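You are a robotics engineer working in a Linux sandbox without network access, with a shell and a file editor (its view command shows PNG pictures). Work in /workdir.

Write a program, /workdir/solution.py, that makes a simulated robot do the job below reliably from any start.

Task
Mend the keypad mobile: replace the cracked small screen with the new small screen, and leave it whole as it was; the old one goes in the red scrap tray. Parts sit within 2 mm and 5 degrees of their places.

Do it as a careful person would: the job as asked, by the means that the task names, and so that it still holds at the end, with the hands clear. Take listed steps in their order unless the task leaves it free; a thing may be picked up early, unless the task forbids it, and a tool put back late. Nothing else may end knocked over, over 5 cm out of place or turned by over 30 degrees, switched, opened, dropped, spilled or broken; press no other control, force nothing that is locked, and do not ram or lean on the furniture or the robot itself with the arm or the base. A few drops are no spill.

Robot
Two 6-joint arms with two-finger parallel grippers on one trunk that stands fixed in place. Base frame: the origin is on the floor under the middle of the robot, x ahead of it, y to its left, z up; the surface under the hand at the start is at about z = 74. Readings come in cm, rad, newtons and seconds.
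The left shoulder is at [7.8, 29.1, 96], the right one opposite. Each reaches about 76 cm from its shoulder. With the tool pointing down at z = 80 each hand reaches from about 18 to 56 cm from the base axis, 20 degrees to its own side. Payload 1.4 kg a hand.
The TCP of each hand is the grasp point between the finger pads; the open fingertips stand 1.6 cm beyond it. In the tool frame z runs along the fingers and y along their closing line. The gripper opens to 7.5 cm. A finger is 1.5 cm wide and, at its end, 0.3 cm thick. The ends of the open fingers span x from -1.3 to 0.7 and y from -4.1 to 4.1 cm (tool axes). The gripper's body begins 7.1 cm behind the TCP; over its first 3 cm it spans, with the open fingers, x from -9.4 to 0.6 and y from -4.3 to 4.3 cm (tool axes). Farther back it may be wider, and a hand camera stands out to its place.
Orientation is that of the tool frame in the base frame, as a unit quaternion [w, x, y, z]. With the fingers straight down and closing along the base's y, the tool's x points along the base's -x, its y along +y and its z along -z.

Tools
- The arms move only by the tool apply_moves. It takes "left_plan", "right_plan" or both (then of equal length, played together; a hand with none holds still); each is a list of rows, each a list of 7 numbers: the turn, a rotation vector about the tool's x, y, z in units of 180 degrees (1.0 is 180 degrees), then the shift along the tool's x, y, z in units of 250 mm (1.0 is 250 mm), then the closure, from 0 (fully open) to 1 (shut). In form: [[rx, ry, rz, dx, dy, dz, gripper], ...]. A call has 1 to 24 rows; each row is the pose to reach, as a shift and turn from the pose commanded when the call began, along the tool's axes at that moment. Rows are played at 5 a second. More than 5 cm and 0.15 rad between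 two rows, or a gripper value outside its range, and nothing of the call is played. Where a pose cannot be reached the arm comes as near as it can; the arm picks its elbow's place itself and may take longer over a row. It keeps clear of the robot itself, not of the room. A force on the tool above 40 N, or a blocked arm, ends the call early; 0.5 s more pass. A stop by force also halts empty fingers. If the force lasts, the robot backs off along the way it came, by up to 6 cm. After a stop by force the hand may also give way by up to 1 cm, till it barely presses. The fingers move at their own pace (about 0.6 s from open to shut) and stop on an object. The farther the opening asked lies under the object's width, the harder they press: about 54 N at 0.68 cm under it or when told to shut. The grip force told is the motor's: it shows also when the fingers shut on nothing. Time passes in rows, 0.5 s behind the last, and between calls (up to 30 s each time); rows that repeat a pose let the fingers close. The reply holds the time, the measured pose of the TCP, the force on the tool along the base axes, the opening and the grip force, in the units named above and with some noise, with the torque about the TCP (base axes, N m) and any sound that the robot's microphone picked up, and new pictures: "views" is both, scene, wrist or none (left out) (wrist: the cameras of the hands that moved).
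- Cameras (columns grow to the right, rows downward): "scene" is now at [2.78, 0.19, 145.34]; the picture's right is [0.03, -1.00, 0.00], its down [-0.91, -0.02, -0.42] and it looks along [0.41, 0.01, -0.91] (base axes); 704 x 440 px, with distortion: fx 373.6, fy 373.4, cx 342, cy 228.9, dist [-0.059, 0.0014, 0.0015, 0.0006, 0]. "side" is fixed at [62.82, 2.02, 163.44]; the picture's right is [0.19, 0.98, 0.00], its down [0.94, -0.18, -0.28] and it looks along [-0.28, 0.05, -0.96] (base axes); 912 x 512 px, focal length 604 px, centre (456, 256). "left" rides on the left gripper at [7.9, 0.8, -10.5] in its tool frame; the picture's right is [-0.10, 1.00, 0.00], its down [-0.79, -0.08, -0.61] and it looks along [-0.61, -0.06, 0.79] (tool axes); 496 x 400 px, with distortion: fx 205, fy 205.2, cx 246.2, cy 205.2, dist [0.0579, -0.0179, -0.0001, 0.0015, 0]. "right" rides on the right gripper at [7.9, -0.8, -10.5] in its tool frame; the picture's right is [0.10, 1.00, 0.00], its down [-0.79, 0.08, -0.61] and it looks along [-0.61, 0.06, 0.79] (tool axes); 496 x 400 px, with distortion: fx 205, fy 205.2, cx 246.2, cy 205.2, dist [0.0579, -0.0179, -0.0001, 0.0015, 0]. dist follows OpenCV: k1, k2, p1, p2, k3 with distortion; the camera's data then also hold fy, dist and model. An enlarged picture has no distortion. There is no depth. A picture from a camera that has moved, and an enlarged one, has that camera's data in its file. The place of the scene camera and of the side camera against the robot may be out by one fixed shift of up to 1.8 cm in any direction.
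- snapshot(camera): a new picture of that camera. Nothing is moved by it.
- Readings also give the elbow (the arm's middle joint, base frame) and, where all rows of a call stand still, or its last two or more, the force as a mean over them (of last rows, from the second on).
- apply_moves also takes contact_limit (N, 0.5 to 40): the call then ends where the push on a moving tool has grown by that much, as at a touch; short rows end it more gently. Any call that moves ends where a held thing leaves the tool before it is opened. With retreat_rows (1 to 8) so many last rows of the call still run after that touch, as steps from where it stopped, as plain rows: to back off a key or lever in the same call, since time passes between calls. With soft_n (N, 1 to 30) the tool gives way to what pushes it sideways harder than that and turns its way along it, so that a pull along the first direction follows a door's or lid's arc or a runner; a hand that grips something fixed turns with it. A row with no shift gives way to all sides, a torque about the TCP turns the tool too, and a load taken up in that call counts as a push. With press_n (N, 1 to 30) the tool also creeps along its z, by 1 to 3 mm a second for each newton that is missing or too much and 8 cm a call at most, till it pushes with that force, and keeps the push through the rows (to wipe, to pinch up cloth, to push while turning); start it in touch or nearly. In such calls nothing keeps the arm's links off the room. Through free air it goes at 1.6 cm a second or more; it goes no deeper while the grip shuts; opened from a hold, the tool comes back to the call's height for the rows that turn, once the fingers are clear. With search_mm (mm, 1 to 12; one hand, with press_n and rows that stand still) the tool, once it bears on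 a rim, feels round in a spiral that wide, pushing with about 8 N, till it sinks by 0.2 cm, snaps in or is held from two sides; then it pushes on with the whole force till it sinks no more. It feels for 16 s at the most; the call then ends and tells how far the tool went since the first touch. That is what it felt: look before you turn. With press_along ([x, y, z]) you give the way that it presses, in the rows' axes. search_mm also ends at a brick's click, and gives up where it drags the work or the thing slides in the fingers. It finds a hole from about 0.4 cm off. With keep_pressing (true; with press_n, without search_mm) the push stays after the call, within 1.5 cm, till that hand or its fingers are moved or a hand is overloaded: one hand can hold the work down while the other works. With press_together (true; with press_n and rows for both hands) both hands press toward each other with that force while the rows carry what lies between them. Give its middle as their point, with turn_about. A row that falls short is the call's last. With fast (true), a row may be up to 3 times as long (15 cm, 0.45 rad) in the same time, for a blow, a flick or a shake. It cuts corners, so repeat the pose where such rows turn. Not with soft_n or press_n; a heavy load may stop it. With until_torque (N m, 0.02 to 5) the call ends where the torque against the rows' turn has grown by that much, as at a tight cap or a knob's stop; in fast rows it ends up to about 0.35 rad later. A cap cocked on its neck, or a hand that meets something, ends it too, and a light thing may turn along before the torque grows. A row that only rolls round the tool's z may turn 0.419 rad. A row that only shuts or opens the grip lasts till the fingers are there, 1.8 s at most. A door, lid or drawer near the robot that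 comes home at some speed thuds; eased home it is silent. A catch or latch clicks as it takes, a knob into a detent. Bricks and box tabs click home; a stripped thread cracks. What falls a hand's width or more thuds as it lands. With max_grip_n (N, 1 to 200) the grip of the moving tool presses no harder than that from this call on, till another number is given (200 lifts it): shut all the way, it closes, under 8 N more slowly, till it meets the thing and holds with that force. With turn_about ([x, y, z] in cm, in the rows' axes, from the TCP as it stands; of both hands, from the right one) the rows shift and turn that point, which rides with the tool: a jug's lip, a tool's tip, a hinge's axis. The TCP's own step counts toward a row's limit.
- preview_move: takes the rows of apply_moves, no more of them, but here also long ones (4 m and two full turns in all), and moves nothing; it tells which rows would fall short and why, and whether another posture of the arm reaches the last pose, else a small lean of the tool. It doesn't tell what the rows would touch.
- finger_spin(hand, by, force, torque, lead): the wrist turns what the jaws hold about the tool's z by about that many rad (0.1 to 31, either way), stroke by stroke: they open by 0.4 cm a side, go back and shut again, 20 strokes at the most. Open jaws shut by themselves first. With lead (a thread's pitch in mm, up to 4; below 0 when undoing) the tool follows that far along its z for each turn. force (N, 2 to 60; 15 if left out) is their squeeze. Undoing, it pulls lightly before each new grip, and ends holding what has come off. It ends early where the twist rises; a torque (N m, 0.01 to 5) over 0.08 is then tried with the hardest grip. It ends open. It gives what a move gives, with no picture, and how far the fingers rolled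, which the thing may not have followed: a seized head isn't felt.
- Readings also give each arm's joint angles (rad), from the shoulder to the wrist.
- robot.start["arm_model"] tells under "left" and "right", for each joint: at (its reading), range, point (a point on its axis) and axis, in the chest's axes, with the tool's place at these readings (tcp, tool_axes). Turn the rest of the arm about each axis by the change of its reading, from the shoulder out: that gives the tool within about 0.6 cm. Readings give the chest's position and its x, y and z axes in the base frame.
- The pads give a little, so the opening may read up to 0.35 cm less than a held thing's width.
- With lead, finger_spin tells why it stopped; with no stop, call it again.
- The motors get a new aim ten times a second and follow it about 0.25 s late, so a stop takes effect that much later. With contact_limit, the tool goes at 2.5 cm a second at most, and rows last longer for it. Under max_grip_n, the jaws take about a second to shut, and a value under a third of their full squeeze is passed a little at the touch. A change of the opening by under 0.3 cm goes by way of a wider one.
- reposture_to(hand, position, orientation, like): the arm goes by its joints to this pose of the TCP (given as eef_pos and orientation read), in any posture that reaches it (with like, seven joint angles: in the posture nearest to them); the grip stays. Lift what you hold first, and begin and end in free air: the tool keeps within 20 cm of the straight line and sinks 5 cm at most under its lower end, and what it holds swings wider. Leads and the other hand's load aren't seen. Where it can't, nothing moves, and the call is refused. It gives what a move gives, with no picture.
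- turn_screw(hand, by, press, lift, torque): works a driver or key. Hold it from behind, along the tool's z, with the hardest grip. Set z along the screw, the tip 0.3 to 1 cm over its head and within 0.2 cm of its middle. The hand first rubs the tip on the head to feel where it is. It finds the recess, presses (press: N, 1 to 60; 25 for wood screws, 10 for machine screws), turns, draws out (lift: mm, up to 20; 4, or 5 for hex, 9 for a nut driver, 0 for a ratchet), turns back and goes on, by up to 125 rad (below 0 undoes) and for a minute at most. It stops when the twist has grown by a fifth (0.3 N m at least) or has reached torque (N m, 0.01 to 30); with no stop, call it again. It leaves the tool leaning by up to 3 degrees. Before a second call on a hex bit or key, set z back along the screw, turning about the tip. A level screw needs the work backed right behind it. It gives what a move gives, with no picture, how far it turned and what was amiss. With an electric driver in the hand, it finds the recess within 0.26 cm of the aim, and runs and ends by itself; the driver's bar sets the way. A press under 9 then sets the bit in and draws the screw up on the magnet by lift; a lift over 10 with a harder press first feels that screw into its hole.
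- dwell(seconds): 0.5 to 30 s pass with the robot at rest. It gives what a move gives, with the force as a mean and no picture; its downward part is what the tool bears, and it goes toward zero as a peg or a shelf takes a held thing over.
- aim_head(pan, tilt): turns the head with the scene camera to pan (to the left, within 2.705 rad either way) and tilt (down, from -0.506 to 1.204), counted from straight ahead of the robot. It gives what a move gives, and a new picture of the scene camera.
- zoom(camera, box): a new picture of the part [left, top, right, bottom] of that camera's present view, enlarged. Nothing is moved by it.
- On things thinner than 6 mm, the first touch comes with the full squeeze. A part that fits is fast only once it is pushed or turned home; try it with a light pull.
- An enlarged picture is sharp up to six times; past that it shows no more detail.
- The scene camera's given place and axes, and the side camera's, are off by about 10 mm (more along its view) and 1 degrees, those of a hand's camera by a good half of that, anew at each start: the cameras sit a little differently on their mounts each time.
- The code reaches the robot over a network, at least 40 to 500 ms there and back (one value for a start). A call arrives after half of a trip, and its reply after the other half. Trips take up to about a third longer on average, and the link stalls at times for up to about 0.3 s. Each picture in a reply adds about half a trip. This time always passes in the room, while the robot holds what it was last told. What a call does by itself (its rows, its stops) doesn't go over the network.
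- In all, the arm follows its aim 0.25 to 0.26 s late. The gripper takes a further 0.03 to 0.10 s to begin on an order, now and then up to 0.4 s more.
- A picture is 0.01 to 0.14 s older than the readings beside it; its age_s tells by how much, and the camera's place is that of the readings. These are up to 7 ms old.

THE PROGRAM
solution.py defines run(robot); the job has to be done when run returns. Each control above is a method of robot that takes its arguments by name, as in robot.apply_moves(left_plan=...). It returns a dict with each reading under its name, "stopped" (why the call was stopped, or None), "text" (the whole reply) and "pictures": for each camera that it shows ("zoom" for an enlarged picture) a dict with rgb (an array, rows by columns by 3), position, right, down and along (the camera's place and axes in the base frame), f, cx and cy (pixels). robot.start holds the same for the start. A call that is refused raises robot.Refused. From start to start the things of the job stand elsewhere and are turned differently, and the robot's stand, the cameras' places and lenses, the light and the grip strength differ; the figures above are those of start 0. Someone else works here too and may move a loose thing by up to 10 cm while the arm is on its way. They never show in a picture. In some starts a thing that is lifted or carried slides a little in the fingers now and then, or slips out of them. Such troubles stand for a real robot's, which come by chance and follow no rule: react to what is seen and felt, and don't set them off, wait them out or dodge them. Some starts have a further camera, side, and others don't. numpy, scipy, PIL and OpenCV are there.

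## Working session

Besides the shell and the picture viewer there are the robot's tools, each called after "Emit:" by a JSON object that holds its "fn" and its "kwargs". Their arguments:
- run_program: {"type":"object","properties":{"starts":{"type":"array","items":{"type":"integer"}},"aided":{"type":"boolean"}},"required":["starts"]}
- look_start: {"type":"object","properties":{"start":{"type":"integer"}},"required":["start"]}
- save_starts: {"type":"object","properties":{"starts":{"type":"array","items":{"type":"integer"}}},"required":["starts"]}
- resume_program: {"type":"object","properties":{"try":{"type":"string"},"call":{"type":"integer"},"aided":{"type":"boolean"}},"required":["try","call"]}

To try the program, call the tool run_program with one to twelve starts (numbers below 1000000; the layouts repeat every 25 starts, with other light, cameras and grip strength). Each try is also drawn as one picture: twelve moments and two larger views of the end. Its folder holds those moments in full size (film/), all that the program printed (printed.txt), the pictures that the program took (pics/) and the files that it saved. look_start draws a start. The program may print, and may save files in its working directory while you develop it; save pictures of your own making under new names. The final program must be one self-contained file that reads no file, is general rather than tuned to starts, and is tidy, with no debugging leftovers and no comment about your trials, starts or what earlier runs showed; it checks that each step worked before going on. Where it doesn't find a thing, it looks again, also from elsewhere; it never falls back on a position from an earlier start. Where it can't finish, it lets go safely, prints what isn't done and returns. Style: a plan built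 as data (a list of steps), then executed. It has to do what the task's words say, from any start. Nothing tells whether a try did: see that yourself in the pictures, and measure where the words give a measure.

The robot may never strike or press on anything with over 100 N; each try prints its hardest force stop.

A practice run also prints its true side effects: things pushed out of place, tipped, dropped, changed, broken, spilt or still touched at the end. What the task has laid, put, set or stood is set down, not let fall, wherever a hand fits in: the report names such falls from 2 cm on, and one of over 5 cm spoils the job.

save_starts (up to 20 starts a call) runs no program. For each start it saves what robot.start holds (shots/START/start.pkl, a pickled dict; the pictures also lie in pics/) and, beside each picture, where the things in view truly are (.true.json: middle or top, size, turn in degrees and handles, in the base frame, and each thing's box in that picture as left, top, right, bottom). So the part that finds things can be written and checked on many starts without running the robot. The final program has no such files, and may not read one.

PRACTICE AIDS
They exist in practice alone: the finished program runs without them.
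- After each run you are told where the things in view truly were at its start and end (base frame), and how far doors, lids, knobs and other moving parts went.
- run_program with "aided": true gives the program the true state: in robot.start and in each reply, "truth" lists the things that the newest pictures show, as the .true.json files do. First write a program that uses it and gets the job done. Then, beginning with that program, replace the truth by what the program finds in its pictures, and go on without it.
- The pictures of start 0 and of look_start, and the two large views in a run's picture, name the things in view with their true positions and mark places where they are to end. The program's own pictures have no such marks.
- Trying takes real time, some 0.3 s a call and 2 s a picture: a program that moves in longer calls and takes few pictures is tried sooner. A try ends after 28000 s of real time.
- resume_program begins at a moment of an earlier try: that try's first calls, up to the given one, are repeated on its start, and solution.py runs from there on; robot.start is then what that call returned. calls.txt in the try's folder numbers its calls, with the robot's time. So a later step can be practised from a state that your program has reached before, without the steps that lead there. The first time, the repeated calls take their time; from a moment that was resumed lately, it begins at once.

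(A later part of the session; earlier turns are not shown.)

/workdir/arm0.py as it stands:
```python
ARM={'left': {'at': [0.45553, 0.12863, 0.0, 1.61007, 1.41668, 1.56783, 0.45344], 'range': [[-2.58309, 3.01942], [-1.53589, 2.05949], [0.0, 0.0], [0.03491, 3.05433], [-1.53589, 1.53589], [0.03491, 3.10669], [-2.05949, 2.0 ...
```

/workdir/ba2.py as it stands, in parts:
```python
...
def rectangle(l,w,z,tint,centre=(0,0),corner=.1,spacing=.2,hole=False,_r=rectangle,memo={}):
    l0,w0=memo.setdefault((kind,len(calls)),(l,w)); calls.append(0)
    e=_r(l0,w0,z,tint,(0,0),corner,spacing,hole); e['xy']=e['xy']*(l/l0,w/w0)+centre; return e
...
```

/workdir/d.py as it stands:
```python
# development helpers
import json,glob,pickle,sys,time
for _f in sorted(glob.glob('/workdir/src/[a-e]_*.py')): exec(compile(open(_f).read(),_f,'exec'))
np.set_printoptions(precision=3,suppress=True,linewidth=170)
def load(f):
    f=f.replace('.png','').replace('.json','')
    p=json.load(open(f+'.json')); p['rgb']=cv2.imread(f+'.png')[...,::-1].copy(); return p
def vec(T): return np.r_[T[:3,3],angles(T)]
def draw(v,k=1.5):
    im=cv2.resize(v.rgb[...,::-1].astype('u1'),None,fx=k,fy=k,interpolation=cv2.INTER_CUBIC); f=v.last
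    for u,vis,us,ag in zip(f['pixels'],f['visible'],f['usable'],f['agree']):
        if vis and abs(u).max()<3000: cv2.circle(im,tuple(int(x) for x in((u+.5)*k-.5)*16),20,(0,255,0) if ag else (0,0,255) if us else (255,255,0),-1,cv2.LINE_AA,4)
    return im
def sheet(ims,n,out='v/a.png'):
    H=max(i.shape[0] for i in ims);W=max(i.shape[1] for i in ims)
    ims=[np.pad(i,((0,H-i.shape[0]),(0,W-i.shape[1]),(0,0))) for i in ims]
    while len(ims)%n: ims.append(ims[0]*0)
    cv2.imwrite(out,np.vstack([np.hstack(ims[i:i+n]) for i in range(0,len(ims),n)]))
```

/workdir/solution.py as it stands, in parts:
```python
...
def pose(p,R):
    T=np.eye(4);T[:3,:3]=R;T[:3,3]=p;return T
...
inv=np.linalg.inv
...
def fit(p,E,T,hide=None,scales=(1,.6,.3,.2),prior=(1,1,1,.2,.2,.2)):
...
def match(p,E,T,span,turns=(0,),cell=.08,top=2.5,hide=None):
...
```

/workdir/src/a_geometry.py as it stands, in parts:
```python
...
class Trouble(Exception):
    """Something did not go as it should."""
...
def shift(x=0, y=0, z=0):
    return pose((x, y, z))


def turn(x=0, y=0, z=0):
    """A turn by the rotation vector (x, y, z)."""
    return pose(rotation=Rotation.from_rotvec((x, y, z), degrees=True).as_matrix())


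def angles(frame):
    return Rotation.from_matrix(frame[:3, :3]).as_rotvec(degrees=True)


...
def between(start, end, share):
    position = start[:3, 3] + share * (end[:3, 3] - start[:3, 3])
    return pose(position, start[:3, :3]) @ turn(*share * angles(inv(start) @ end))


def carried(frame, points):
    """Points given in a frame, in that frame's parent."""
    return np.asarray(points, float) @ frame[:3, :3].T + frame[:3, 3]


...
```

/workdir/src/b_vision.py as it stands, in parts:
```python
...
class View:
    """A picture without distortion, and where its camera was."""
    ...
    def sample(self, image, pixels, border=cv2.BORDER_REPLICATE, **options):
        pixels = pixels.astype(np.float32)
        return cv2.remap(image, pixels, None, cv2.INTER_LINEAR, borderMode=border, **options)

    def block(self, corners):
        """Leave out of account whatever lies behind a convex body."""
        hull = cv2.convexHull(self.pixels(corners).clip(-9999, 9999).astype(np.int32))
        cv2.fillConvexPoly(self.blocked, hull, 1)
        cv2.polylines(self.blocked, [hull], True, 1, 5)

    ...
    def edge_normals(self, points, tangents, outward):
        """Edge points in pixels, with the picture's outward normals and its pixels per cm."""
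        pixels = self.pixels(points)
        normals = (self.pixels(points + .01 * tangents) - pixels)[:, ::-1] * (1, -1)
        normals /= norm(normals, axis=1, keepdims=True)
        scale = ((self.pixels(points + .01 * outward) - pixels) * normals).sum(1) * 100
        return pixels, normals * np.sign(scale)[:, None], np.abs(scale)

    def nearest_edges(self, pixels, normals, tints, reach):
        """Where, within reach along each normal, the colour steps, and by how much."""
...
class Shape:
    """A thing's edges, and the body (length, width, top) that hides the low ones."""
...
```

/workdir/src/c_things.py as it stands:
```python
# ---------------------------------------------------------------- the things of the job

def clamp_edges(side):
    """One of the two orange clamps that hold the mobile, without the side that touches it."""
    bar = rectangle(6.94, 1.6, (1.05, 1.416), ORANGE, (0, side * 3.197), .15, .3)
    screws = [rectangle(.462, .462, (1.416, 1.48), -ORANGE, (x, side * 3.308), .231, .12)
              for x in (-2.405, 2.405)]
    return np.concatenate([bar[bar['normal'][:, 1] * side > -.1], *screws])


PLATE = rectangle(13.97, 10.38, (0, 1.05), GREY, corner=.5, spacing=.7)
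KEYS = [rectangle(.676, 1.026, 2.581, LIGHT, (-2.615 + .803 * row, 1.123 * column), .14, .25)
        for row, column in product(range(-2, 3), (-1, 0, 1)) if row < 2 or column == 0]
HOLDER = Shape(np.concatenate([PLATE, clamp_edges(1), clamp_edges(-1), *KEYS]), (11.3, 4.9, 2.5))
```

View /workdir/v/a.png

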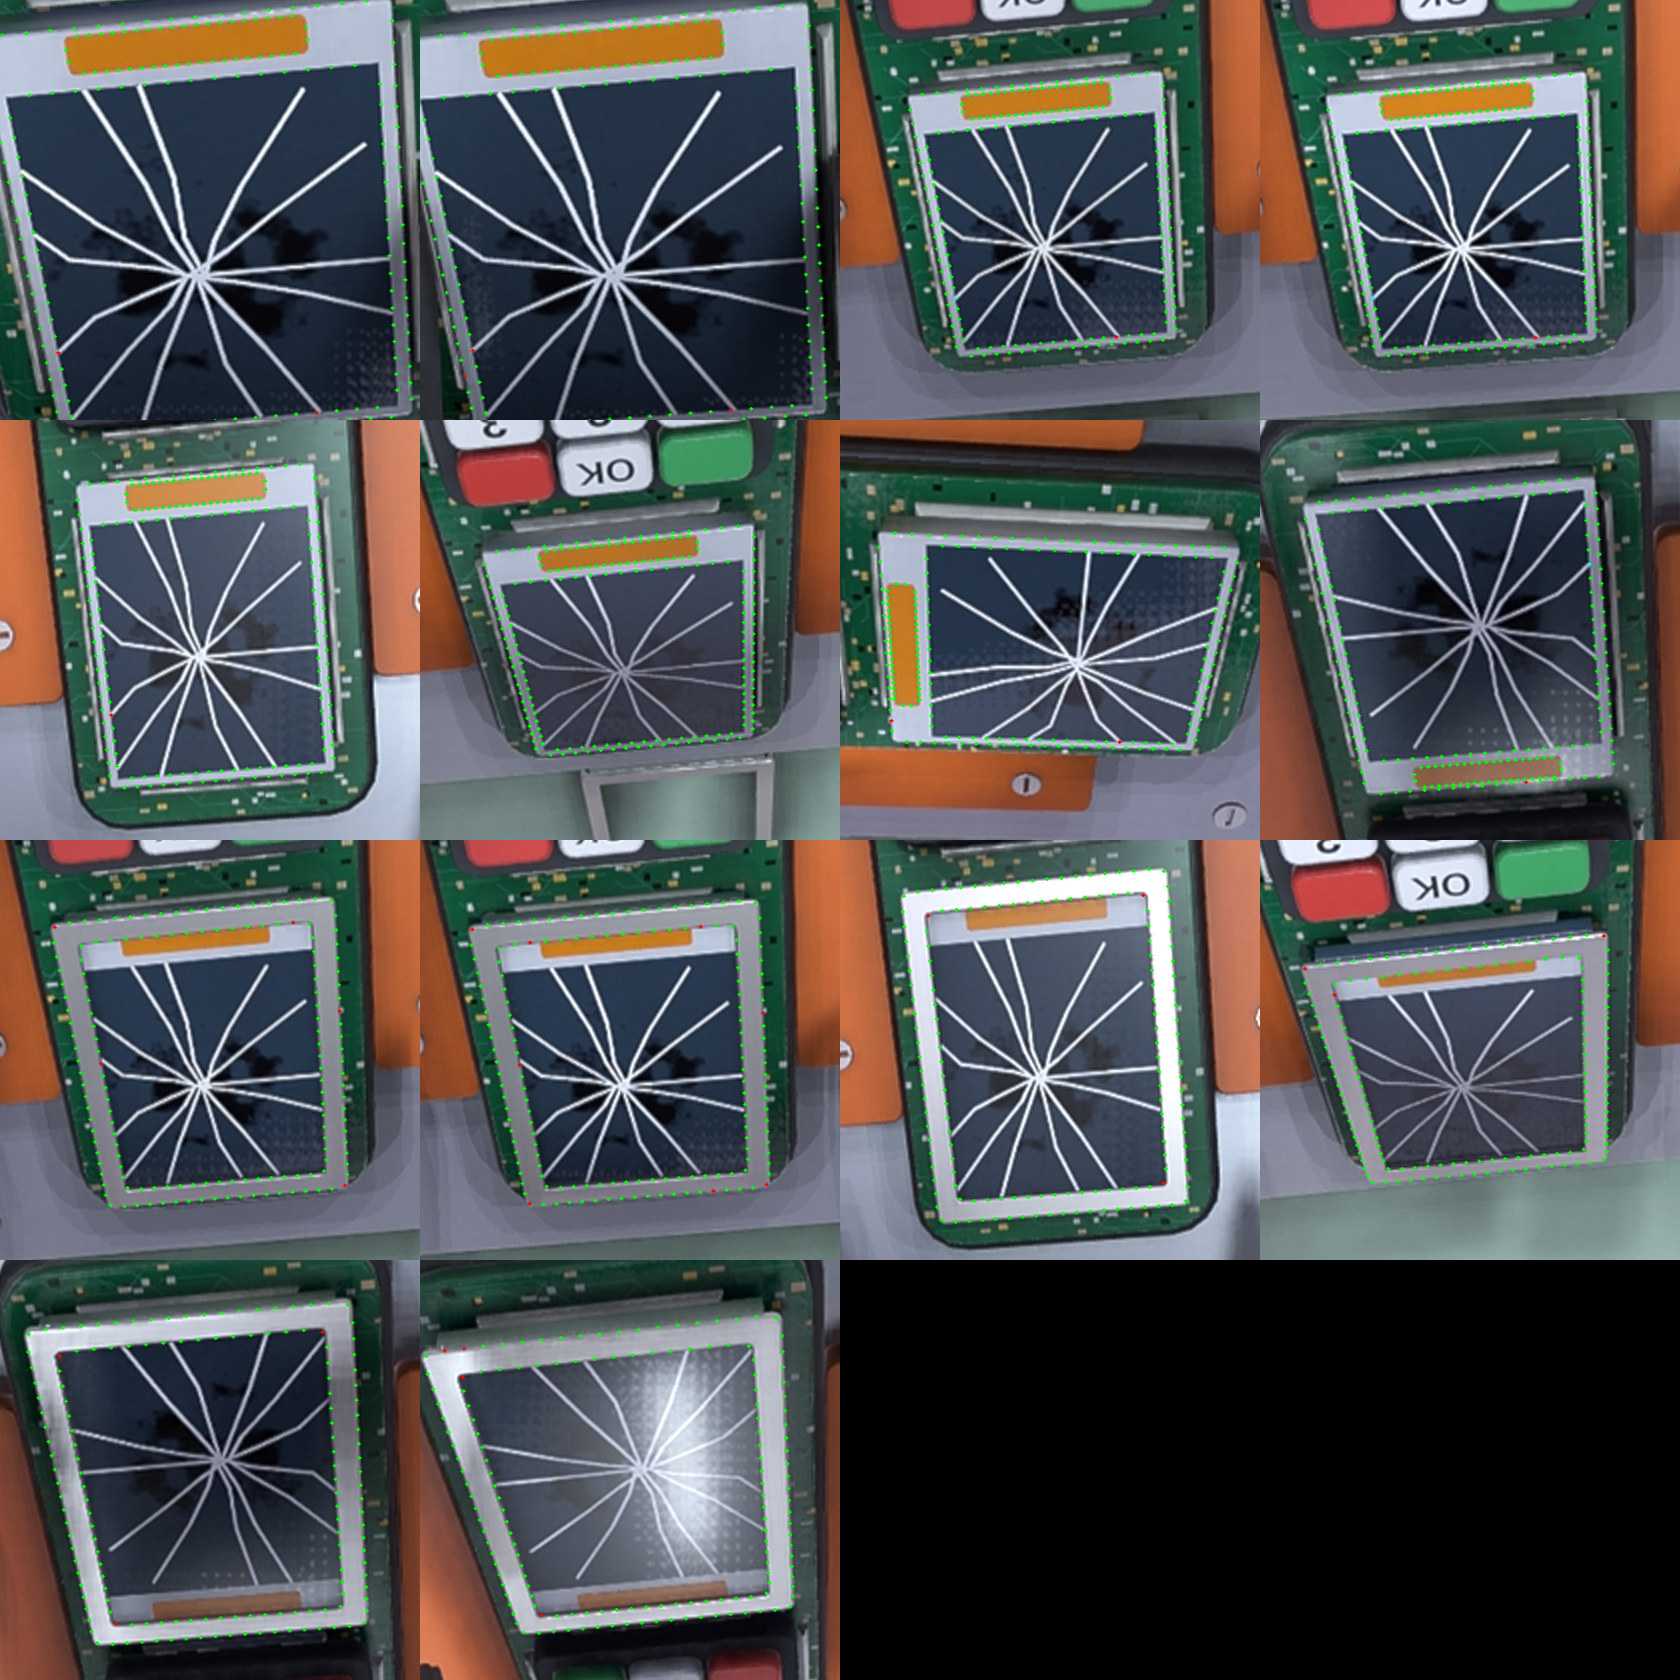

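```bash
cd /workdir && cat >> src/c_things.py <<'E'
@dataclass(eq=False)
class Part:
    name: str
    shape: Shape
    size: tuple             # length, width, height
    seat: np.ndarray        # its place in the holder's frame
    tip: float              # how far above its underside the fingertips take it
    squeeze: float          # N
    click: float = 0        # the push that it may need to click home, N

    @property
    def corners(self):
        return box(*self.size[:2], 0, self.size[2])


SCREEN = Shape(np.concatenate([
    rectangle(4.421, 3.402, .436, ANY),
    rectangle(3.71, 3.141, .45, ANY, (.214, 0)),
    rectangle(.345, 1.992, .45, ORANGE, (-1.971, 0), .06, .1)]))
FRAME = Shape(np.concatenate([
    rectangle(4.738, 3.751, (.372, .4), ANY, corner=.12),
    rectangle(4.159, 3.137, (.372, .4), ANY, corner=.12, hole=True)]))
SHELL = Shape(np.concatenate([
    rectangle(11.2, 4.803, (0, .883), BLUE, corner=.865, spacing=.3),
    rectangle(4.181, 3.582, .9, BLUE, (-2.614, 0), .3, .3, hole=True),
    rectangle(3.945, 3.133, .9, BLUE, (2.694, 0), .2, .3, hole=True)]))
TRAY = Shape(rectangle(12, 9.5, (0, 2.2), RED, corner=1.2, spacing=.4))

COVER = Part('front cover', SHELL, (11.2, 4.8, .9), shift(0, 0, 1.6), .2, 30, 20)
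CLIP = Part('screen clip', FRAME, (4.75, 3.75, .4), shift(2.6, 0, 1.95), .12, 18, 10)
OLD_SCREEN = Part('cracked screen', SCREEN, (4.4, 3.4, .44), shift(2.6, 0, 1.8), .26, 12)
NEW_SCREEN = Part('new screen', SCREEN, (4.4, 3.4, .44), shift(2.6, 0, 1.8), .2, 12)


E
cat > src/d_arm.py <<'E'
# ---------------------------------------------------------------- the arms

OPEN = 7.5
FINGERTIP = 1.6
JOINTS = [0, 1, 3, 4, 5, 6]                                 # the model's third joint is fixed
STICTION = np.array([2, 4.5, 7, 3, 2, 2.5]) / 1000          # how far each joint trails, rad
MOUNTS = {'left': shift(7.92, .78, -10.44) @ turn(*np.degrees([-.496, -.547, 1.602])),
          'right': shift(7.92, -.78, -10.44) @ turn(*np.degrees([-.533, -.484, 1.415]))}

# Lines of a finger's outline as its camera sees it: from, to, outward, number of points.
# Tool frame, with y counted from the pad.
FINGER_LINES = [
    ((.5, .01, 1.597), (-.553, .01, 1.602), (0, -1, 0), 5),
    ((-.553, .01, 1.602), (-1.819, .011, .192), (0, -1, 0), 6),
    ((-1.819, .011, .192), (-2.635, .062, -.743), (0, -1, 0), 8),
    ((-2.635, .062, -.743), (-4.728, .203, -3.083), (0, -1, 0), 8),
    ((.585, .12, 1.53), (.585, .22, 1.53), (0, 0, 1), 4),
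    ((.543, .37, 1.118), (.552, .758, -1.076), (0, 1, 0), 14),
    ((.583, .794, -1.255), (.562, 2.559, -5.406), (0, 1, 0), 16)]
# Cuts through a finger: z, the least x, the thickness.
FINGER_CUTS = [(1.65, -.6, .33), (-1.2, -3.1, .8), (-6, -7.4, 2.9)]


def finger_edges():
    """Points, tangents and outward directions of the outline of both open fingers."""
    rows = [np.array([start + (end - start) * (i + .5) / count + (0, OPEN / 2, 0),
                      end - start, outward]) * (1, side, 1)
            for side in (1, -1) for *line, count in FINGER_LINES
            for start, end, outward in [np.array(line)] for i in range(count)]
    return np.array(rows).transpose(1, 0, 2)


def camera_mount(view, nominal):
    """The camera's pose on the hand, from the open fingers in its picture; None if unsure."""
    points, tangents, outward = finger_edges()
    view.pose = nominal
    normals = view.edge_normals(points, tangents, outward)[1] * view.focal / 110
    shade = cv2.GaussianBlur(np.log(view.rgb.max(2) + 10), (0, 0), view.focal / 250)
    shifts = np.array(list(product(np.arange(-1.8, 1.81, .15), repeat=3)))
    trials = view.pixels(points - shifts[:, None])
    steps = view.sample(shade, trials + normals) - view.sample(shade, trials - normals)
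    change = np.r_[shifts[np.minimum(steps, .6).mean(1).argmax()], 0, 0, 0]

    def misses(change):
        view.pose = shift(*change[:3]) @ nominal @ turn(*change[3:])
        return np.r_[((found - view.pixels(points)) * normals).sum(1)[contrast > 10],
                     .7 * change[3:]]

    view.pose = shift(*change[:3]) @ nominal
    for reach in (8, 4, 2, 2):
        pixels, normals, _ = view.edge_normals(points, tangents, outward)
        found, contrast = view.nearest_edges(pixels, normals, np.tile(-LIGHT, (len(points), 1)),
                                             np.full(len(points), reach))
        change = least_squares(misses, change, loss='cauchy', f_scale=reach / 5).x
    share = (np.abs(misses(change)) < .6).sum() / len(points)
    log('mount', change, round(share, 2))
    return view.pose if share > .7 else None


class Chain:
    """The kinematics of one arm."""

    def __init__(self, start, side):
        model = start['arm_model'][side]
        chest = pose(start['chest position'], np.array(start['chest axes']).T)
        self.home, self.range = np.array(model['at'])[JOINTS], np.array(model['range'])[JOINTS]
        self.points = carried(chest, model['point'])[JOINTS]
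        axes = np.array(model['axis'])[JOINTS] @ chest[:3, :3].T
        self.axes = axes / norm(axes, axis=1, keepdims=True)
        rotation = Rotation.from_matrix(np.array(model['tool_axes']).T).as_matrix()
        self.tool = chest @ pose(model['tcp'], rotation)

    def forward(self, joints):
        """The tool's pose, and the joints' points and axes."""
        frame, points, axes = np.eye(4), [], []
        turns = Rotation.from_rotvec(self.axes * (joints - self.home)[:, None]).as_matrix()
        for rotation, point, axis in zip(turns, self.points, self.axes):
            points.append(carried(frame, point))
            axes.append(frame[:3, :3] @ axis)
            frame = frame @ pose(point - rotation @ point, rotation)
        return frame @ self.tool, np.array(points), np.array(axes)

    def solve(self, target):
        """Joint angles for a pose of the tool, or None where there are none."""
        joints = self.home.copy()
        for _ in range(25):
            tool, points, axes = self.forward(joints)
            error = np.r_[target[:3, 3] - tool[:3, 3], 20 * np.radians(angles(target @ inv(tool)))]
            if norm(error) < .02:
                joints[5] = (joints[5] + np.pi) % (2 * np.pi) - np.pi
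                return joints
            moves = np.c_[np.cross(axes, tool[:3, 3] - points), 20 * axes]
            step = np.linalg.solve(moves @ moves.T + np.eye(6), moves @ error)
            joints += step * min(1, .7 / np.abs(step).max())
            joints[:5] = joints[:5].clip(*self.range[:5].T)
        return None


class Arm:
    """One arm. Its targets are true poses: what the camera has shown of the error in the
    readings is taken out of them."""

    def __init__(self, robot, side):
        self.robot, self.side = robot, side
        self.chain = Chain(robot.start, side)
        self.reply = robot.start
        self.command = self.reading
        self.gap = OPEN
        self.mount, self.calibrated = MOUNTS[side], False
        self.offset, self.twist = np.eye(4), np.eye(4)
        self.heard = []

    def read(self, name):
        return self.reply[f'{self.side}_{name}']

    @property
    def reading(self):
        rotation = Rotation.from_quat(self.read('orientation'), scalar_first=True)
        return pose(self.read('eef_pos'), rotation.as_matrix())

    @property
    def tool(self):
        return self.offset @ self.reading @ self.twist

    @property
    def aim(self):
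        return self.offset @ self.command @ self.twist

    def order(self, target):
        return inv(self.offset) @ target @ inv(self.twist)

    def correct(self, error):
        """Take in that all the camera sees is truly at error @ where it seemed."""
        truly, reading = error @ self.tool, self.reading
        self.offset = pose(truly[:3, 3] - reading[:3, 3])
        self.twist = pose(rotation=reading[:3, :3].T @ truly[:3, :3])

    def jump(self, target):
        """Go by the joints, through free air."""
        order = self.order(target)
        quaternion = Rotation.from_matrix(order[:3, :3]).as_quat(scalar_first=True)
        self.reply = self.robot.reposture_to(hand=self.side, position=order[:3, 3].tolist(),
                                             orientation=quaternion.tolist())
        self.command = order

    def play(self, targets, **options):
        """Pass through poses, five a second."""
        for first in range(0, len(targets), 24):
            orders = [self.order(target) for target in targets[first:first + 24]]
            steps = [inv(self.command) @ order for order in orders]
            rows = [[*(angles(step) / 180).tolist(), *(step[:3, 3] / 25).tolist(),
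                     1 - self.gap / OPEN] for step in steps]
            self.reply = self.robot.apply_moves(**{f'{self.side}_plan': rows}, **options)
            self.command = orders[-1]
            if self.reply.get('heard'):
                self.heard.append(str(self.reply['heard']))
                log('heard', self.reply['heard'])
            if self.reply['stopped']:
                self.command = self.reading
                raise Trouble(self.reply['stopped'])

    def line(self, target, pace):
        start = self.aim
        change = inv(start) @ target
        count = int(max(norm(change[:3, 3]) / pace, norm(angles(change)) / 6.5)) + 1
        return [between(start, target, (i + 1) / count) for i in range(count)]

    def move(self, *targets, pace=3):
        """Go in straight lines, at pace cm a row."""
        for target in targets:
            self.play(self.line(target, pace))

    def tremble(self, strengths):
        """Small steps of the tool that rock every joint to and fro against its friction."""
        joints = np.array(self.read('joint angles'))[JOINTS]
        back = inv(self.chain.forward(joints)[0] @ self.twist)
        return [back @ self.chain.forward(joints + STICTION * strength * (-1) ** (i // 2))[0]
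                @ self.twist for i, strength in enumerate(strengths)]

    def settle(self, target, strength=2.5, pace=1.):
        """Go to a pose and shake the joints' friction off there, with a fading tremble."""
        path = self.line(target, pace)
        strengths = np.r_[np.full(len(path) - 1, strength), np.linspace(strength, 0, 16)]
        path += [target] * 15
        self.play([frame @ step for frame, step in zip(path, self.tremble(strengths))])

    def set_gap(self, gap, rows=3, **options):
        self.gap = gap
        self.play([self.aim] * rows, **options)

    def calibrate(self):
        """Find where the camera sits on the hand; the fingers must be open."""
        picture = self.robot.zoom(camera=self.side, box=[140, 150, 352, 320])['pictures']['zoom']
        mount = camera_mount(View(picture), MOUNTS[self.side])
        if mount is not None:
            self.mount, self.calibrated = mount, True

    def view(self, points):
        """A picture from the hand, enlarged round some points, with the fingers left out."""
        seen = carried(inv(self.tool @ self.mount), points)
        pixels = seen[:, :2] / np.maximum(seen[:, 2:], 1) * 205 + (246, 205)
        view = enlarge(self.robot, self.side, pixels, (496, 400))
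        tool = self.offset @ view.pose @ inv(MOUNTS[self.side]) @ self.twist
        view.pose, view.tool = tool @ self.mount, tool
        pad = self.read('opening') / 2
        for side, cuts in product((1, -1), zip(FINGER_CUTS, FINGER_CUTS[1:])):
            view.block(carried(tool, [(x, side * (pad + y), z) for z, least, thick in cuts
                                      for x, y in product((least, .62), (0, thick))]))
        return view


def enlarge(robot, camera, pixels, size):
    """An enlarged picture that takes in these pixels of a camera's view."""
    size = np.array(size)
    low, high = (pixels.min(0) - 5).clip(0, size), (pixels.max(0) + 5).clip(0, size)
    half = size * max(((high - low) / size).max(), 1 / 6) / 2
    middle = ((low + high) / 2).clip(half, size - half)
    corners = [int(value) for value in np.r_[middle - half, middle + half]]
    return View(robot.zoom(camera=camera, box=corners)['pictures']['zoom'])


E
cat > logdev.py <<'E'
np.set_printoptions(precision=2,suppress=True,linewidth=200)
_LOG=open('log.txt','w')
def vec(T): return np.r_[T[:3,3],angles(T)]
def log(*a):
    print(*[round(float(x),2) if isinstance(x,(float,np.floating)) else x for x in a],file=_LOG,flush=True)
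E
echo "def log(*a): print(*a)" >> d.py
cat > exp.py <<'E'
DOWN=turn(y=180)
def grip(part,tip=None): return shift(z=(part.tip if tip is None else tip)+1.6)@DOWN
def run(robot):
    if 'arm_model' not in robot.start: log('no model'); robot.start['arm_model']=ARM
    A=Arm(robot,'left'); J=shift(38.4,9.4,74)@turn(z=45); S=J@shift(2.6,0,0)
    A.jump(S@shift(z=6)@DOWN); A.set_gap(7.5); A.calibrate()
    st={}
    def look(span=.6,turns=(0,),part=None,held=None,tag=''):
        v=A.view(carried(J@shift(1),box(10,8.6,1,2.5)) if part is not COVER else carried(J,box(12.5,8.6,1,3.5)))
        if part is not None:
            g=v.tool@held; s2,T=match(v,part.shape,g,.4,(-3,0,3),.05); q2,T=fit(v,part.shape,T,(.12,.08,.05),.3); held=inv(v.tool)@T
            v.block(carried(T,part.corners))
        s,F=match(v,HOLDER,J,span,turns,max(span/20,.08)); q,F=fit(v,HOLDER,F,(.4,.3,.2,.1,.05) if span>1 else (.2,.1,.05))
        A.correct(J@inv(F)); st['v']=v
        log(tag,'q',s,q,'tool-aim',vec(inv(J)@A.tool)[:3]-vec(inv(J)@A.aim)[:3],angles(inv(A.aim)@A.tool),'bias',vec(inv(J)@A.offset@J)[:3],angles(A.twist),'F',A.read('force'),A.read('opening'))
        if part is not None:
            log('    part',s2,q2,'held',vec(inv(grip(part))@inv(held)),'off seat',vec(inv(J@part.seat)@A.tool@held)); return held
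    look(3,(-6,-3,0,3,6))
    r=robot.preview_move(left_plan=[[0,0,0,.9,0,0,0]]); log({k:v for k,v in r.items() if k!='pictures'})
    rng=np.random.default_rng(0)
    for strength in(2.5,1.5,3.5):
        for i in range(4):
            A.settle(S@shift(*rng.normal(0,.15,2),5+(i%2)*.6)@DOWN,strength); look(tag=f'd{strength}')
    part=OLD_SCREEN; P=J@part.seat
    A.set_gap(4.4); A.settle(P@shift(z=.8)@grip(part)); look(tag='hover')
    A.settle(P@grip(part),1.5); look(tag='down'); A.settle(P@grip(part),1.5); look(tag='down')
    A.set_gap(0,6,max_grip_n=12); held=look(part=part,held=inv(A.tool)@P,tag='shut')
    A.move(shift(z=2)@A.aim,pace=.4); held=look(part=part,held=held,tag='up')
    def insert(part,held,dx=0,dy=0,deep=(.0,.3,.6)):
        P=J@part.seat
        for i in range(2):
            A.settle(P@shift(dx,dy,.7)@inv(held),2); held=look(part=part,held=held,tag='entry')
        for d in deep:
            A.settle(P@shift(dx,dy,-d)@inv(held),1.5,.15); look(part=part,held=held,tag=f'in {d}')
        return held
    for dx,dy in((0,0),(.15,0),(0,.15)):
        log('--- screen',dx,dy); held=insert(part,held,dx,dy,(0,.4))
        A.move(shift(z=1.5)@A.aim,pace=.4)
    held=insert(part,held,deep=(.2,)); A.set_gap(4.4); A.move(shift(z=3)@A.aim,pace=.6); look(part=part,held=inv(A.tool)@P,tag='released')
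    for part,guess,deep in((CLIP,shift(45.5,17.2,74)@turn(z=45),(0,.4,.8,1.3)),(COVER,shift(30.4,20.5,74.35)@turn(z=45),(0,.4,.8,1.3,2))):
        log('---',part.name); A.set_gap(part.size[1]+1.2)
        A.move(guess@shift(z=4.5)@grip(part))
        for h,span in((1,2),(0,.4),(0,.3),(None,.3)):
            v=A.view(carried(guess,box(part.size[0]+2*span,part.size[1]+2*span,0,1)))
            s,T=match(v,part.shape,guess,span,(-4,0,4),max(span/20,.05)); q,T=fit(v,part.shape,T); log('see',s,q,vec(inv(guess)@T),'tool',vec(inv(T@grip(part))@A.tool)); guess=T
            if h is not None: A.settle(guess@shift(z=h)@grip(part),2 if h else 1.5)
        A.set_gap(0,6,max_grip_n=part.squeeze); held=inv(A.tool)@guess; log('op',A.read('opening'))
        A.move(guess@shift(z=4.3)@inv(held),pace=1); A.move(J@part.seat@shift(z=2.5)@inv(held),pace=1.5)
        held=look(1.5,(-2,0,2),part,held,'arrive'); held=insert(part,held,deep=deep)
        A.move(J@part.seat@inv(held)); A.set_gap(part.size[1]+1); A.move(shift(z=3)@A.aim,pace=.6); look(part=part,held=inv(A.tool)@J@part.seat,tag='released')
E
cat src/[a-d]_*.py logdev.py arm0.py exp.py > solution.py; tail -2 runs/010_start0/calls.txt
```

```text
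110 145.5 s zoom
111 147.5 s reposture_to
```

Emit:
{"fn": "resume_program", "kwargs": {"try": "010_start0", "call": 111}}

```text
start 0: the program ran to its end; ended at 463 s after 136 calls; force stops 0; side effects: none; picture: runs/011_start0/film.png
truly, at the start (base frame, cm): keypad middle [36.6, 7.6, 76.2], turned -45.0 degrees; new small screen middle [20.9, 10.1, 75.2], turned -41.0 degrees; front cover middle [38.4, 9.4, 76.0], turned -45.0 degrees; cracked small screen middle [40.2, 11.2, 76.0], turned -45.0 degrees; scrap top [47.6, 0.2, 74.4], turned -45.0 degrees; parts mat middle [26.7, 16.7, 74.5], turned -41.0 degrees; charging port board middle [19.3, 27.8, 75.2], turned -48.0 degrees; earpiece middle [15.6, 24.1, 75.2], turned -42.0 degrees; fingerprint sensor plate middle [23.0, 31.5, 75.0], turned -47.0 degrees; red scrap tray middle [47.6, 0.2, 75.1], turned -45.0 degrees; small main board middle [26.8, 35.3, 75.2], turned -43.0 degrees; parts mat middle [16.5, 30.6, 74.5], turned -45.0 degrees; twin camera middle [14.6, 34.7, 75.3], turned -49.0 degrees; compact battery middle [19.9, 39.9, 75.3], turned -47.0 degrees; leaflet middle [63.7, 30.4, 87.3], turned -41.0 degrees
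truly, at the end (base frame, cm): keypad middle [36.6, 7.6, 76.2], turned -45.0 degrees; new small screen middle [20.9, 10.1, 75.2], turned -41.0 degrees; screen clip middle [40.2, 11.2, 76.1], turned -46.0 degrees; front cover middle [38.4, 9.4, 76.0], turned -45.0 degrees; cracked small screen middle [40.2, 11.3, 76.0], turned -45.0 degrees; scrap top [47.1, 0.6, 74.4], turned -45.0 degrees; red scrap tray middle [47.1, 0.6, 75.1], turned -45.0 degrees; parts mat middle [26.7, 16.7, 74.5], turned -41.0 degrees; charging port board middle [19.3, 27.8, 75.2], turned -48.0 degrees; fingerprint sensor plate middle [23.0, 31.5, 75.0], turned -47.0 degrees; earpiece middle [15.6, 24.1, 75.2], turned -42.0 degrees; small main board middle [26.8, 35.3, 75.2], turned -43.0 degrees; parts mat middle [16.5, 30.6, 74.5], turned -45.0 degrees; leaflet middle [63.7, 30.4, 87.3], turned -41.0 degrees; compact battery middle [19.9, 39.9, 75.3], turned -47.0 degrees
```

```bash
cd /workdir; cat runs/011_start0/log.txt | cut -c1-900 | sed 's/  */ /g'
```

```text
mount [ 0.86 0.23 -0.68 -0.36 0.07 0.16] 0.92
 q 0.72 0.99 tool-aim [ 0.07 0.01 -0.2 ] [-0.49 0.3 -0.19] bias [-0.36 -0.15 0.27] [ 3.59 -1.32 1.75] F [1.6, -0.5, -0.1] 7.46
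{'stopped': None, 'text': 'every row is in reach', 'every row is in reach': ''}
d2.5 q 0.85 1.0 tool-aim [0.08 0. 0.09] [0.04 0.06 0.04] bias [-0.42 -0.2 0.18] [ 3.69 -1.24 1.84] F [0.2, -0.9, 0.9] 7.46
d2.5 q 0.84 1.0 tool-aim [ 0.01 0.11 -0.03] [-0.32 0.08 0.17] bias [-0.45 -0.21 0.17] [ 3.71 -1.28 1.83] F [0.0, -0.3, -0.6] 7.46
d2.5 q 0.84 1.0 tool-aim [ 0.01 0.04 -0.02] [-0.16 -0.02 0.02] bias [-0.43 -0.22 0.18] [ 3.72 -1.25 1.78] F [-0.6, -0.2, -0.1] 7.46
d2.5 q 0.85 1.0 tool-aim [0.09 0.01 0.13] [-0.15 0. -0.04] bias [-0.44 -0.17 0.17] [ 3.65 -1.27 1.77] F [0.0, 0.5, -0.2] 7.46
d1.5 q 0.83 1.0 tool-aim [-0.02 0.08 -0.07] [-0.07 -0.08 -0.04] bias [-0.42 -0.19 0.16] [ 3.72 -1.24 1.8 ] F [0.0, 0.9, 0.0] 7.46
d1.5 q 0.85 1.0 tool-aim [-0.01 0.06 -0.05] [-0.2 0.12 -0.02] bias [-0.47 -0.2 0.15] [ 3.71 -1.26 1.86] F [-0.7, -0.7, 0.1] 7.46
d1.5 q 0.85 1.0 tool-aim [-0.03 0.08 -0.11] [-0.2 0.1 0.04] bias [-0.4 -0.17 0.17] [ 3.72 -1.23 1.78] F [-0.8, 0.7, 0.2] 7.46
d1.5 q 0.84 1.0 tool-aim [-0.07 0.11 -0.05] [-0.19 0.13 0.06] bias [-0.46 -0.19 0.18] [ 3.72 -1.23 1.83] F [-0.2, 0.2, -0.5] 7.46
d3.5 q 0.84 1.0 tool-aim [-0.05 0.06 0. ] [-0.25 -0.02 0.16] bias [-0.41 -0.22 0.16] [ 3.72 -1.24 1.8 ] F [-0.6, 0.4, 0.0] 7.46
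d3.5 q 0.85 1.0 tool-aim [-0.01 -0.02 0.07] [-0.1 -0.09 -0.01] bias [-0.44 -0.2 0.17] [ 3.72 -1.23 1.83] F [0.1, 0.9, -0.3] 7.46
d3.5 q 0.85 0.99 tool-aim [-0.01 0.03 0. ] [-0.1 -0.09 -0.09] bias [-0.42 -0.21 0.17] [ 3.7 -1.21 1.83] F [1.7, -1.3, -0.9] 7.46
d3.5 q 0.85 1.0 tool-aim [ 0.11 -0.05 0.13] [-0.02 -0.03 -0.09] bias [-0.44 -0.21 0.17] [ 3.66 -1.24 1.83] F [1.8, -1.1, -1.5] 7.46
hover q 0.85 1.0 tool-aim [-0.02 0.07 -0.06] [-0.14 0.17 0.01] bias [-0.43 -0.2 0.17] [ 3.71 -1.24 1.84] F [-0.4, 0.9, -0.1] 4.42
down q 0.85 1.0 tool-aim [0.02 0.01 0. ] [0.05 0.1 0.17] bias [-0.43 -0.21 0.21] [ 3.68 -1.21 1.88] F [0.2, -0.1, 0.0] 4.42
down q 0.86 1.0 tool-aim [ 0.06 0.11 -0.11] [-0.08 0.08 -0.2 ] bias [-0.42 -0.21 0.18] [ 3.74 -1.22 1.84] F [-2.1, 0.2, 1.0] 4.42
shut q 0.87 1.0 tool-aim [ 0.01 -0.01 0.05] [0.14 0.17 0.05] bias [-0.43 -0.21 0.18] [ 3.7 -1.19 1.86] F [0.6, -0.2, 0.1] 3.3
 part 0.77 0.99 held [-0.02 0.01 0. 0.34 0.11 -0.26] off seat [-0.01 -0.01 0.02 0.19 0.08 -0.29]
up q 0.85 1.0 tool-aim [-0.09 0.19 -0.27] [-0.42 0.33 0.06] bias [-0.45 -0.21 0.16] [ 3.71 -1.23 1.88] F [0.2, -1.0, -0.3] 3.3
 part 0.77 0.89 held [-0.06 0. 0.06 0.49 -0.21 -0.17] off seat [-0.19 0.22 1.74 0.88 0.51 -0.22]
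--- screen 0 0
entry q 0.87 1.0 tool-aim [-0.01 0.05 -0.08] [-0.1 0.08 0.23] bias [-0.41 -0.18 0.19] [ 3.67 -1.24 1.81] F [0.3, 0.6, 0.2] 3.3
 part 0.76 0.93 held [-0.04 0. 0.04 0.37 -0.05 -0.21] off seat [ 0.06 0.07 0.63 0.02 -0.09 -0.2 ]
entry q 0.86 0.99 tool-aim [-0.07 0.08 -0.03] [-0.17 -0.04 -0.16] bias [-0.44 -0.2 0.17] [ 3.71 -1.18 1.85] F [-0.5, 0.0, 0.3] 3.3
 part 0.77 0.93 held [-0.04 -0. 0.04 0.34 -0.06 -0.22] off seat [-0.11 0.08 0.64 0.1 0.03 0.11]
in 0 q 0.86 1.0 tool-aim [0.01 0.02 0.06] [ 0. 0.08 -0.01] bias [-0.44 -0.22 0.2 ] [ 3.72 -1.23 1.88] F [-1.8, 1.1, -1.1] 3.3
 part 0.77 1.0 held [-0.03 0.01 0.02 0.64 0.05 -0.24] off seat [ 0.02 -0.01 0.08 0.29 -0.08 -0.05]
in 0.4 q 0.87 1.0 tool-aim [ 0. -0.12 0.42] [0.37 0.05 0.02] bias [-0.43 -0.21 0.2 ] [ 3.71 -1.19 1.85] F [-0.8, -0.2, 2.2] 3.3
 part 0.77 0.93 held [-0.14 0.01 0.22 0.68 -1.23 -0.17] off seat [-0.12 -0.13 0.22 -0.04 1.27 0.06]
--- screen 0.15 0
entry q 0.84 0.99 tool-aim [-0.06 0.18 -0.09] [-0.31 -0.05 0.15] bias [-0.4 -0.18 0.19] [ 3.73 -1.22 1.77] F [-0.1, -0.8, -0.7] 3.3
 part 0.77 0.92 held [-0.04 0. 0.05 0.56 -0.1 -0.2 ] off seat [ 0.12 0.22 0.61 0.51 -0.04 -0.05]
entry q 0.85 1.0 tool-aim [ 0.02 -0.02 0.03] [-0.09 0.12 -0.11] bias [-0.45 -0.2 0.19] [ 3.7 -1.23 1.86] F [0.8, -0.3, -0.6] 3.3
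 part 0.76 0.93 held [-0.03 0.01 0.02 0.61 0.06 -0.19] off seat [ 0.13 -0.04 0.7 0.16 -0.04 0.03]
in 0 q 0.86 0.99 tool-aim [-0.11 -0.01 0.03] [0.27 0.13 0.11] bias [-0.44 -0.18 0.21] [ 3.71 -1.2 1.84] F [0.5, 0.7, -0.3] 3.3
 part 0.77 0.99 held [-0.03 0.01 0.02 0.63 0.42 -0.26] off seat [ 0.06 0. 0.05 -0.25 -0.21 -0.16]
in 0.4 q 0.86 1.0 tool-aim [-0.07 -0.12 0.42] [0.34 0.3 0.08] bias [-0.45 -0.2 0.21] [ 3.72 -1.17 1.88] F [-0.3, 0.4, 1.3] 3.3
 part 0.77 0.95 held [-0.12 0.01 0.19 0.84 -0.63 -0.08] off seat [-0.05 -0.14 0.19 -0.12 1.03 -0.03]
--- screen 0 0.15
entry q 0.84 1.0 tool-aim [-0.02 0.04 0.03] [0.07 0.11 0.13] bias [-0.42 -0.18 0.21] [ 3.72 -1.26 1.88] F [-1.1, 0.6, -0.4] 3.3
 part 0.76 0.91 held [-0.05 0.01 0.06 0.63 0.2 -0.25] off seat [-0.01 0.22 0.76 -0.05 -0.12 -0.2 ]
entry q 0.84 1.0 tool-aim [-0.03 0. 0.07] [-0.07 0.2 0.19] bias [-0.45 -0.21 0.19] [ 3.72 -1.26 1.91] F [0.3, -0.8, -0.2] 3.3
 part 0.76 0.92 held [-0.04 0.01 0.05 0.68 0.25 -0.23] off seat [-0.06 0.13 0.74 0.12 0.14 -0.19]
in 0 q 0.87 1.0 tool-aim [-0.08 -0.02 0.14] [0.02 0.08 0.19] bias [-0.4 -0.19 0.19] [ 3.75 -1.19 1.82] F [-0.4, 0.0, 0.6] 3.3
 part 0.77 0.99 held [-0.05 0.03 0.08 1.44 0.16 -0.23] off seat [-0.04 0.15 0.17 0.71 0.24 -0.11]
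in 0.4 q 0.86 0.99 tool-aim [ 0.07 -0.24 0.42] [ 0.65 -0.11 0.11] bias [-0.39 -0.2 0.23] [ 3.72 -1.2 1.81] F [0.4, -0.9, 1.7] 3.3
 part 0.76 0.94 held [-0.13 0.03 0.24 1.37 -0.95 -0.21] off seat [-0.04 -0.12 0.25 0.07 1.08 -0.09]
entry q 0.85 1.0 tool-aim [0.01 0.05 0.03] [-0.23 0.15 -0.05] bias [-0.44 -0.18 0.2 ] [ 3.69 -1.22 1.88] F [-0.8, 0.0, 0.0] 3.3
 part 0.76 0.91 held [-0.03 0.03 0.06 1.37 0.25 -0.25] off seat [-0.03 0.08 0.72 0.95 0.14 -0.04]
entry q 0.85 0.99 tool-aim [-0.03 0.12 -0.06] [-0.18 0.07 0.07] bias [-0.42 -0.18 0.22] [ 3.7 -1.24 1.88] F [0.7, 1.3, 0.0] 3.3
 part 0.76 0.91 held [-0.03 0.03 0.08 1.35 -0.09 -0.21] off seat [-0.03 0.13 0.67 0.16 0.39 -0.05]
in 0.2 q 0.87 1.0 tool-aim [ 0.04 -0.12 0.32] [ 0.22 0.05 -0.1 ] bias [-0.36 -0.17 0.24] [ 3.69 -1.2 1.81] F [0.3, 0.2, 1.6] 3.3
 part 0.76 0.94 held [-0.13 0.04 0.24 1.55 -0.92 -0.25] off seat [-0.02 -0.12 0.3 -0.02 0.92 0.12]
released q 0.86 1.0 tool-aim [-0.05 0.17 -0.28] [-0.48 0.26 -0.1 ] bias [-0.42 -0.17 0.2 ] [ 3.65 -1.27 1.84] F [0.2, -0.5, -0.2] 4.42
 part 0.92 1.0 held [ 0.06 0.3 -2.37 0.75 0.03 -0.51] off seat [ 0.04 -0.1 0.04 -0.07 0.11 -0.16]
--- screen clip
see 0.78 0.99 [-0.23 -0.09 -0.11 0.42 0.29 -0.02] tool [-0.13 0.16 -4.7 0.62 -0.13 -0.01]
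see 0.79 0.99 [ 0.08 0. -0.03 -0.29 -0.9 -0.15] tool [ 0.12 0.01 -1.04 -0.47 0.94 -0.05]
see 0.81 0.92 [ 0. -0.02 -0.04 -1.27 -0.11 -0.03] tool [-0.03 -0.07 -0.16 -1.1 0.07 -0.02]
see 0.81 0.94 [ 0.06 0.04 -0.04 0.04 0.13 0.08] tool [ 0.07 -0.09 -0.2 0.21 -0.17 0.05]
op 3.71
arrive q 0.84 1.0 tool-aim [ 0.04 0.1 -0.13] [-0.24 -0. 0.19] bias [-0.37 -0.19 0.16] [ 3.68 -1.3 1.72] F [0.8, -0.5, -0.2] 3.71
 part 0.67 0.91 held [ 0. 0.02 -0.1 1.36 -0.81 0.19] off seat [ 0.01 0. 2.42 1.46 0.55 -0.08]
entry q 0.86 1.0 tool-aim [ 0. -0. 0.09] [ 0.05 0.17 -0.03] bias [-0.45 -0.2 0.21] [ 3.67 -1.26 1.85] F [-0.4, -0.4, 0.3] 3.71
 part 0.72 0.77 held [-0.31 0.01 -0.09 1.17 -1.09 0.07] off seat [-0.41 -0.01 0.85 -0.23 0.49 -0.23]
entry q 0.85 1.0 tool-aim [-0.02 -0.02 -0.01] [-0.17 -0.04 0.15] bias [-0.48 -0.21 0.22] [ 3.69 -1.25 1.84] F [-0.5, -0.2, -0.6] 3.71
 part 0.73 0.91 held [-0.05 0.02 0. 1.86 -1.34 0.52] off seat [ 0.2 -0.01 0.8 0.84 0.22 0.32]
in 0 q 0.86 0.99 tool-aim [-0.02 -0.07 0.14] [ 0.18 0.13 -0.18] bias [-0.45 -0.21 0.24] [ 3.68 -1.2 1.85] F [0.8, 0.4, 0.2] 3.71
 part 0.74 0.92 held [ 0.07 -0.01 -0.21 -0.24 0.27 -0.33] off seat [ 0.18 -0.11 -0.06 -2.26 -1.43 -0.69]
heard snap
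in 0.4 q 0.86 0.99 tool-aim [-0.04 -0.07 0.39] [ 0.1 0.02 -0.31] bias [-0.43 -0.21 0.26] [ 3.71 -1.18 1.81] F [-0.6, -0.7, 1.4] 3.71
 part 0.74 0.88 held [-0.06 0.03 0.06 2.04 -1.5 0.52] off seat [-0.03 -0.07 0.07 0.04 0.21 0.35]
in 0.8 q 0.85 0.98 tool-aim [-0.07 -0.08 0.77] [ 0.01 0.36 -0.22] bias [-0.37 -0.17 0.27] [ 3.71 -1.16 1.73] F [-1.1, 0.3, 3.2] 3.71
 part 0.74 0.84 held [-0.07 0.04 0.08 2.69 -1.21 0.57] off seat [-0.05 -0.03 0.06 0.81 0.27 0.35]
in 1.3 q 0.86 0.99 tool-aim [-0.02 -0.02 1.27] [0.38 0.42 0.05] bias [-0.35 -0.17 0.28] [ 3.71 -1.18 1.72] F [2.4, 0.2, 6.0] 3.71
 part 0.73 0.89 held [-0.07 0.04 0.1 2.67 -1.27 0.43] off seat [-0.03 -0.04 0.09 0.44 0.33 -0.14]
released q 0.87 1.0 tool-aim [-0.1 0.08 -0.22] [-0.38 0.47 0.16] bias [-0.4 -0.18 0.2 ] [ 3.66 -1.18 1.71] F [0.5, 0.4, -0.4] 4.7
 part 0.9 0.91 held [ 0.09 0.15 -2.63 1.22 -1. -0.07] off seat [-0.02 -0.07 0.06 -0.19 0.13 -0.74]
--- front cover
see 0.88 0.92 [-0.11 0.06 -0.04 -0.01 0.31 0.12] tool [ 0.03 -0.2 -4.5 0.08 -0.36 0.17]
see 0.83 0.88 [-0.05 0.03 0.01 0.1 -0.05 -0.1 ] tool [-0. 0.02 -1.03 0.08 0.25 -0.1 ]
see 0.82 0.87 [ 0.01 0.03 -0.02 -0.1 -0.01 -0.05] tool [ 0.06 0.05 -0.06 -0.13 0.22 -0.14]
see 0.83 0.87 [ 0.02 0.01 0.02 0.06 0.03 -0.04] tool [ 0.07 0.11 0.02 -0.24 0.01 0.18]
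op 4.71
arrive q 0.51 0.7 tool-aim [0.06 0.06 0.05] [ 0.08 -0.03 0.23] bias [-0.4 -0.19 0.18] [ 3.79 -0.94 1.71] F [-1.2, 0.5, 0.8] 4.71
 part 0.74 0.9 held [ 0.01 -0.01 0.06 -0.04 -0.06 -0.05] off seat [ 0.05 0.11 2.58 -0.15 0.2 -0.2 ]
entry q 0.52 0.71 tool-aim [ 0.01 -0.06 0.16] [-0.02 0.01 0.1 ] bias [-0.43 -0.22 0.14] [ 3.69 -0.91 1.78] F [0.3, -0.5, -0.5] 4.71
 part 0.76 0.93 held [ 0. -0.01 0.07 -0.31 -0.11 -0.07] off seat [-0.04 -0.09 0.84 -0.16 0.1 -0.18]
entry q 0.51 0.7 tool-aim [-0.09 0.18 -0.06] [-0.25 0.18 0.18] bias [-0.49 -0.24 0.17] [ 3.73 -0.91 1.78] F [0.8, 0.6, 0.0] 4.71
 part 0.76 0.91 held [ 0.01 -0.02 0.07 -0.23 -0.16 -0.02] off seat [-0.15 0.17 0.67 0.28 0.23 -0.14]
in 0 q 0.52 0.7 tool-aim [ 0.02 -0.04 0.12] [ 0.2 -0.08 -0.11] bias [-0.51 -0.23 0.21] [ 3.72 -0.92 1.84] F [0.6, 0.1, 0.4] 4.71
 part 0.77 0.91 held [ 0.01 -0.02 0.07 -0.37 -0.17 -0.06] off seat [ 0. -0.05 0.16 -0.34 -0.07 0.01]
heard snap
in 0.4 q 0.52 0.69 tool-aim [ 0.02 -0.07 0.46] [ 0.15 0.02 -0.21] bias [-0.53 -0.23 0.2 ] [ 3.71 -0.86 1.82] F [0.4, -0.2, 2.6] 4.71
 part 0.77 0.97 held [ 0.01 -0.02 0.08 -0.3 -0.23 -0.11] off seat [-0.01 -0.07 0.06 -0.21 0.14 0.14]
in 0.8 q 0.52 0.69 tool-aim [-0.03 -0.08 0.81] [ 0.11 0.19 -0.08] bias [-0.49 -0.22 0.2 ] [ 3.7 -0.81 1.79] F [0.2, 0.2, 4.5] 4.71
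 part 0.78 0.96 held [ 0.01 -0.01 0.09 -0.2 -0.11 -0.06] off seat [ 0. -0.07 0.03 -0.05 0.18 0.08]
in 1.3 q 0.52 0.69 tool-aim [-0.06 -0.08 1.3 ] [ 0.3 0.32 -0.12] bias [-0.44 -0.2 0.21] [ 3.75 -0.76 1.73] F [-1.9, 0.5, 5.7] 4.71
 part 0.76 0.96 held [ 0.01 -0.01 0.09 -0.1 -0.01 -0.04] off seat [-0.02 -0.08 0.04 -0.21 0.21 0.16]
in 2 q 0.52 0.69 tool-aim [-0.02 -0.08 1.99] [ 0.2 0.43 -0.18] bias [-0.42 -0.19 0.23] [ 3.79 -0.81 1.71] F [-2.0, 1.1, 8.8] 4.71
 part 0.76 0.96 held [ 0. -0.01 0.1 -0.21 0.12 -0.07] off seat [-0.01 -0.07 0.04 -0.23 0.1 0.15]
released q 0.55 0.86 tool-aim [-0.15 0.14 -0.29] [-0.45 0.6 -0.09] bias [-0.51 -0.22 0.14] [ 3.8 -1.03 1.77] F [0.3, 0.1, -0.2] 5.8
 part 0.88 0.97 held [ 0.16 0.16 -2.53 -0.91 0.35 -0.08] off seat [-0.08 -0.08 0.02 -0.23 -0.13 -0.03]
```

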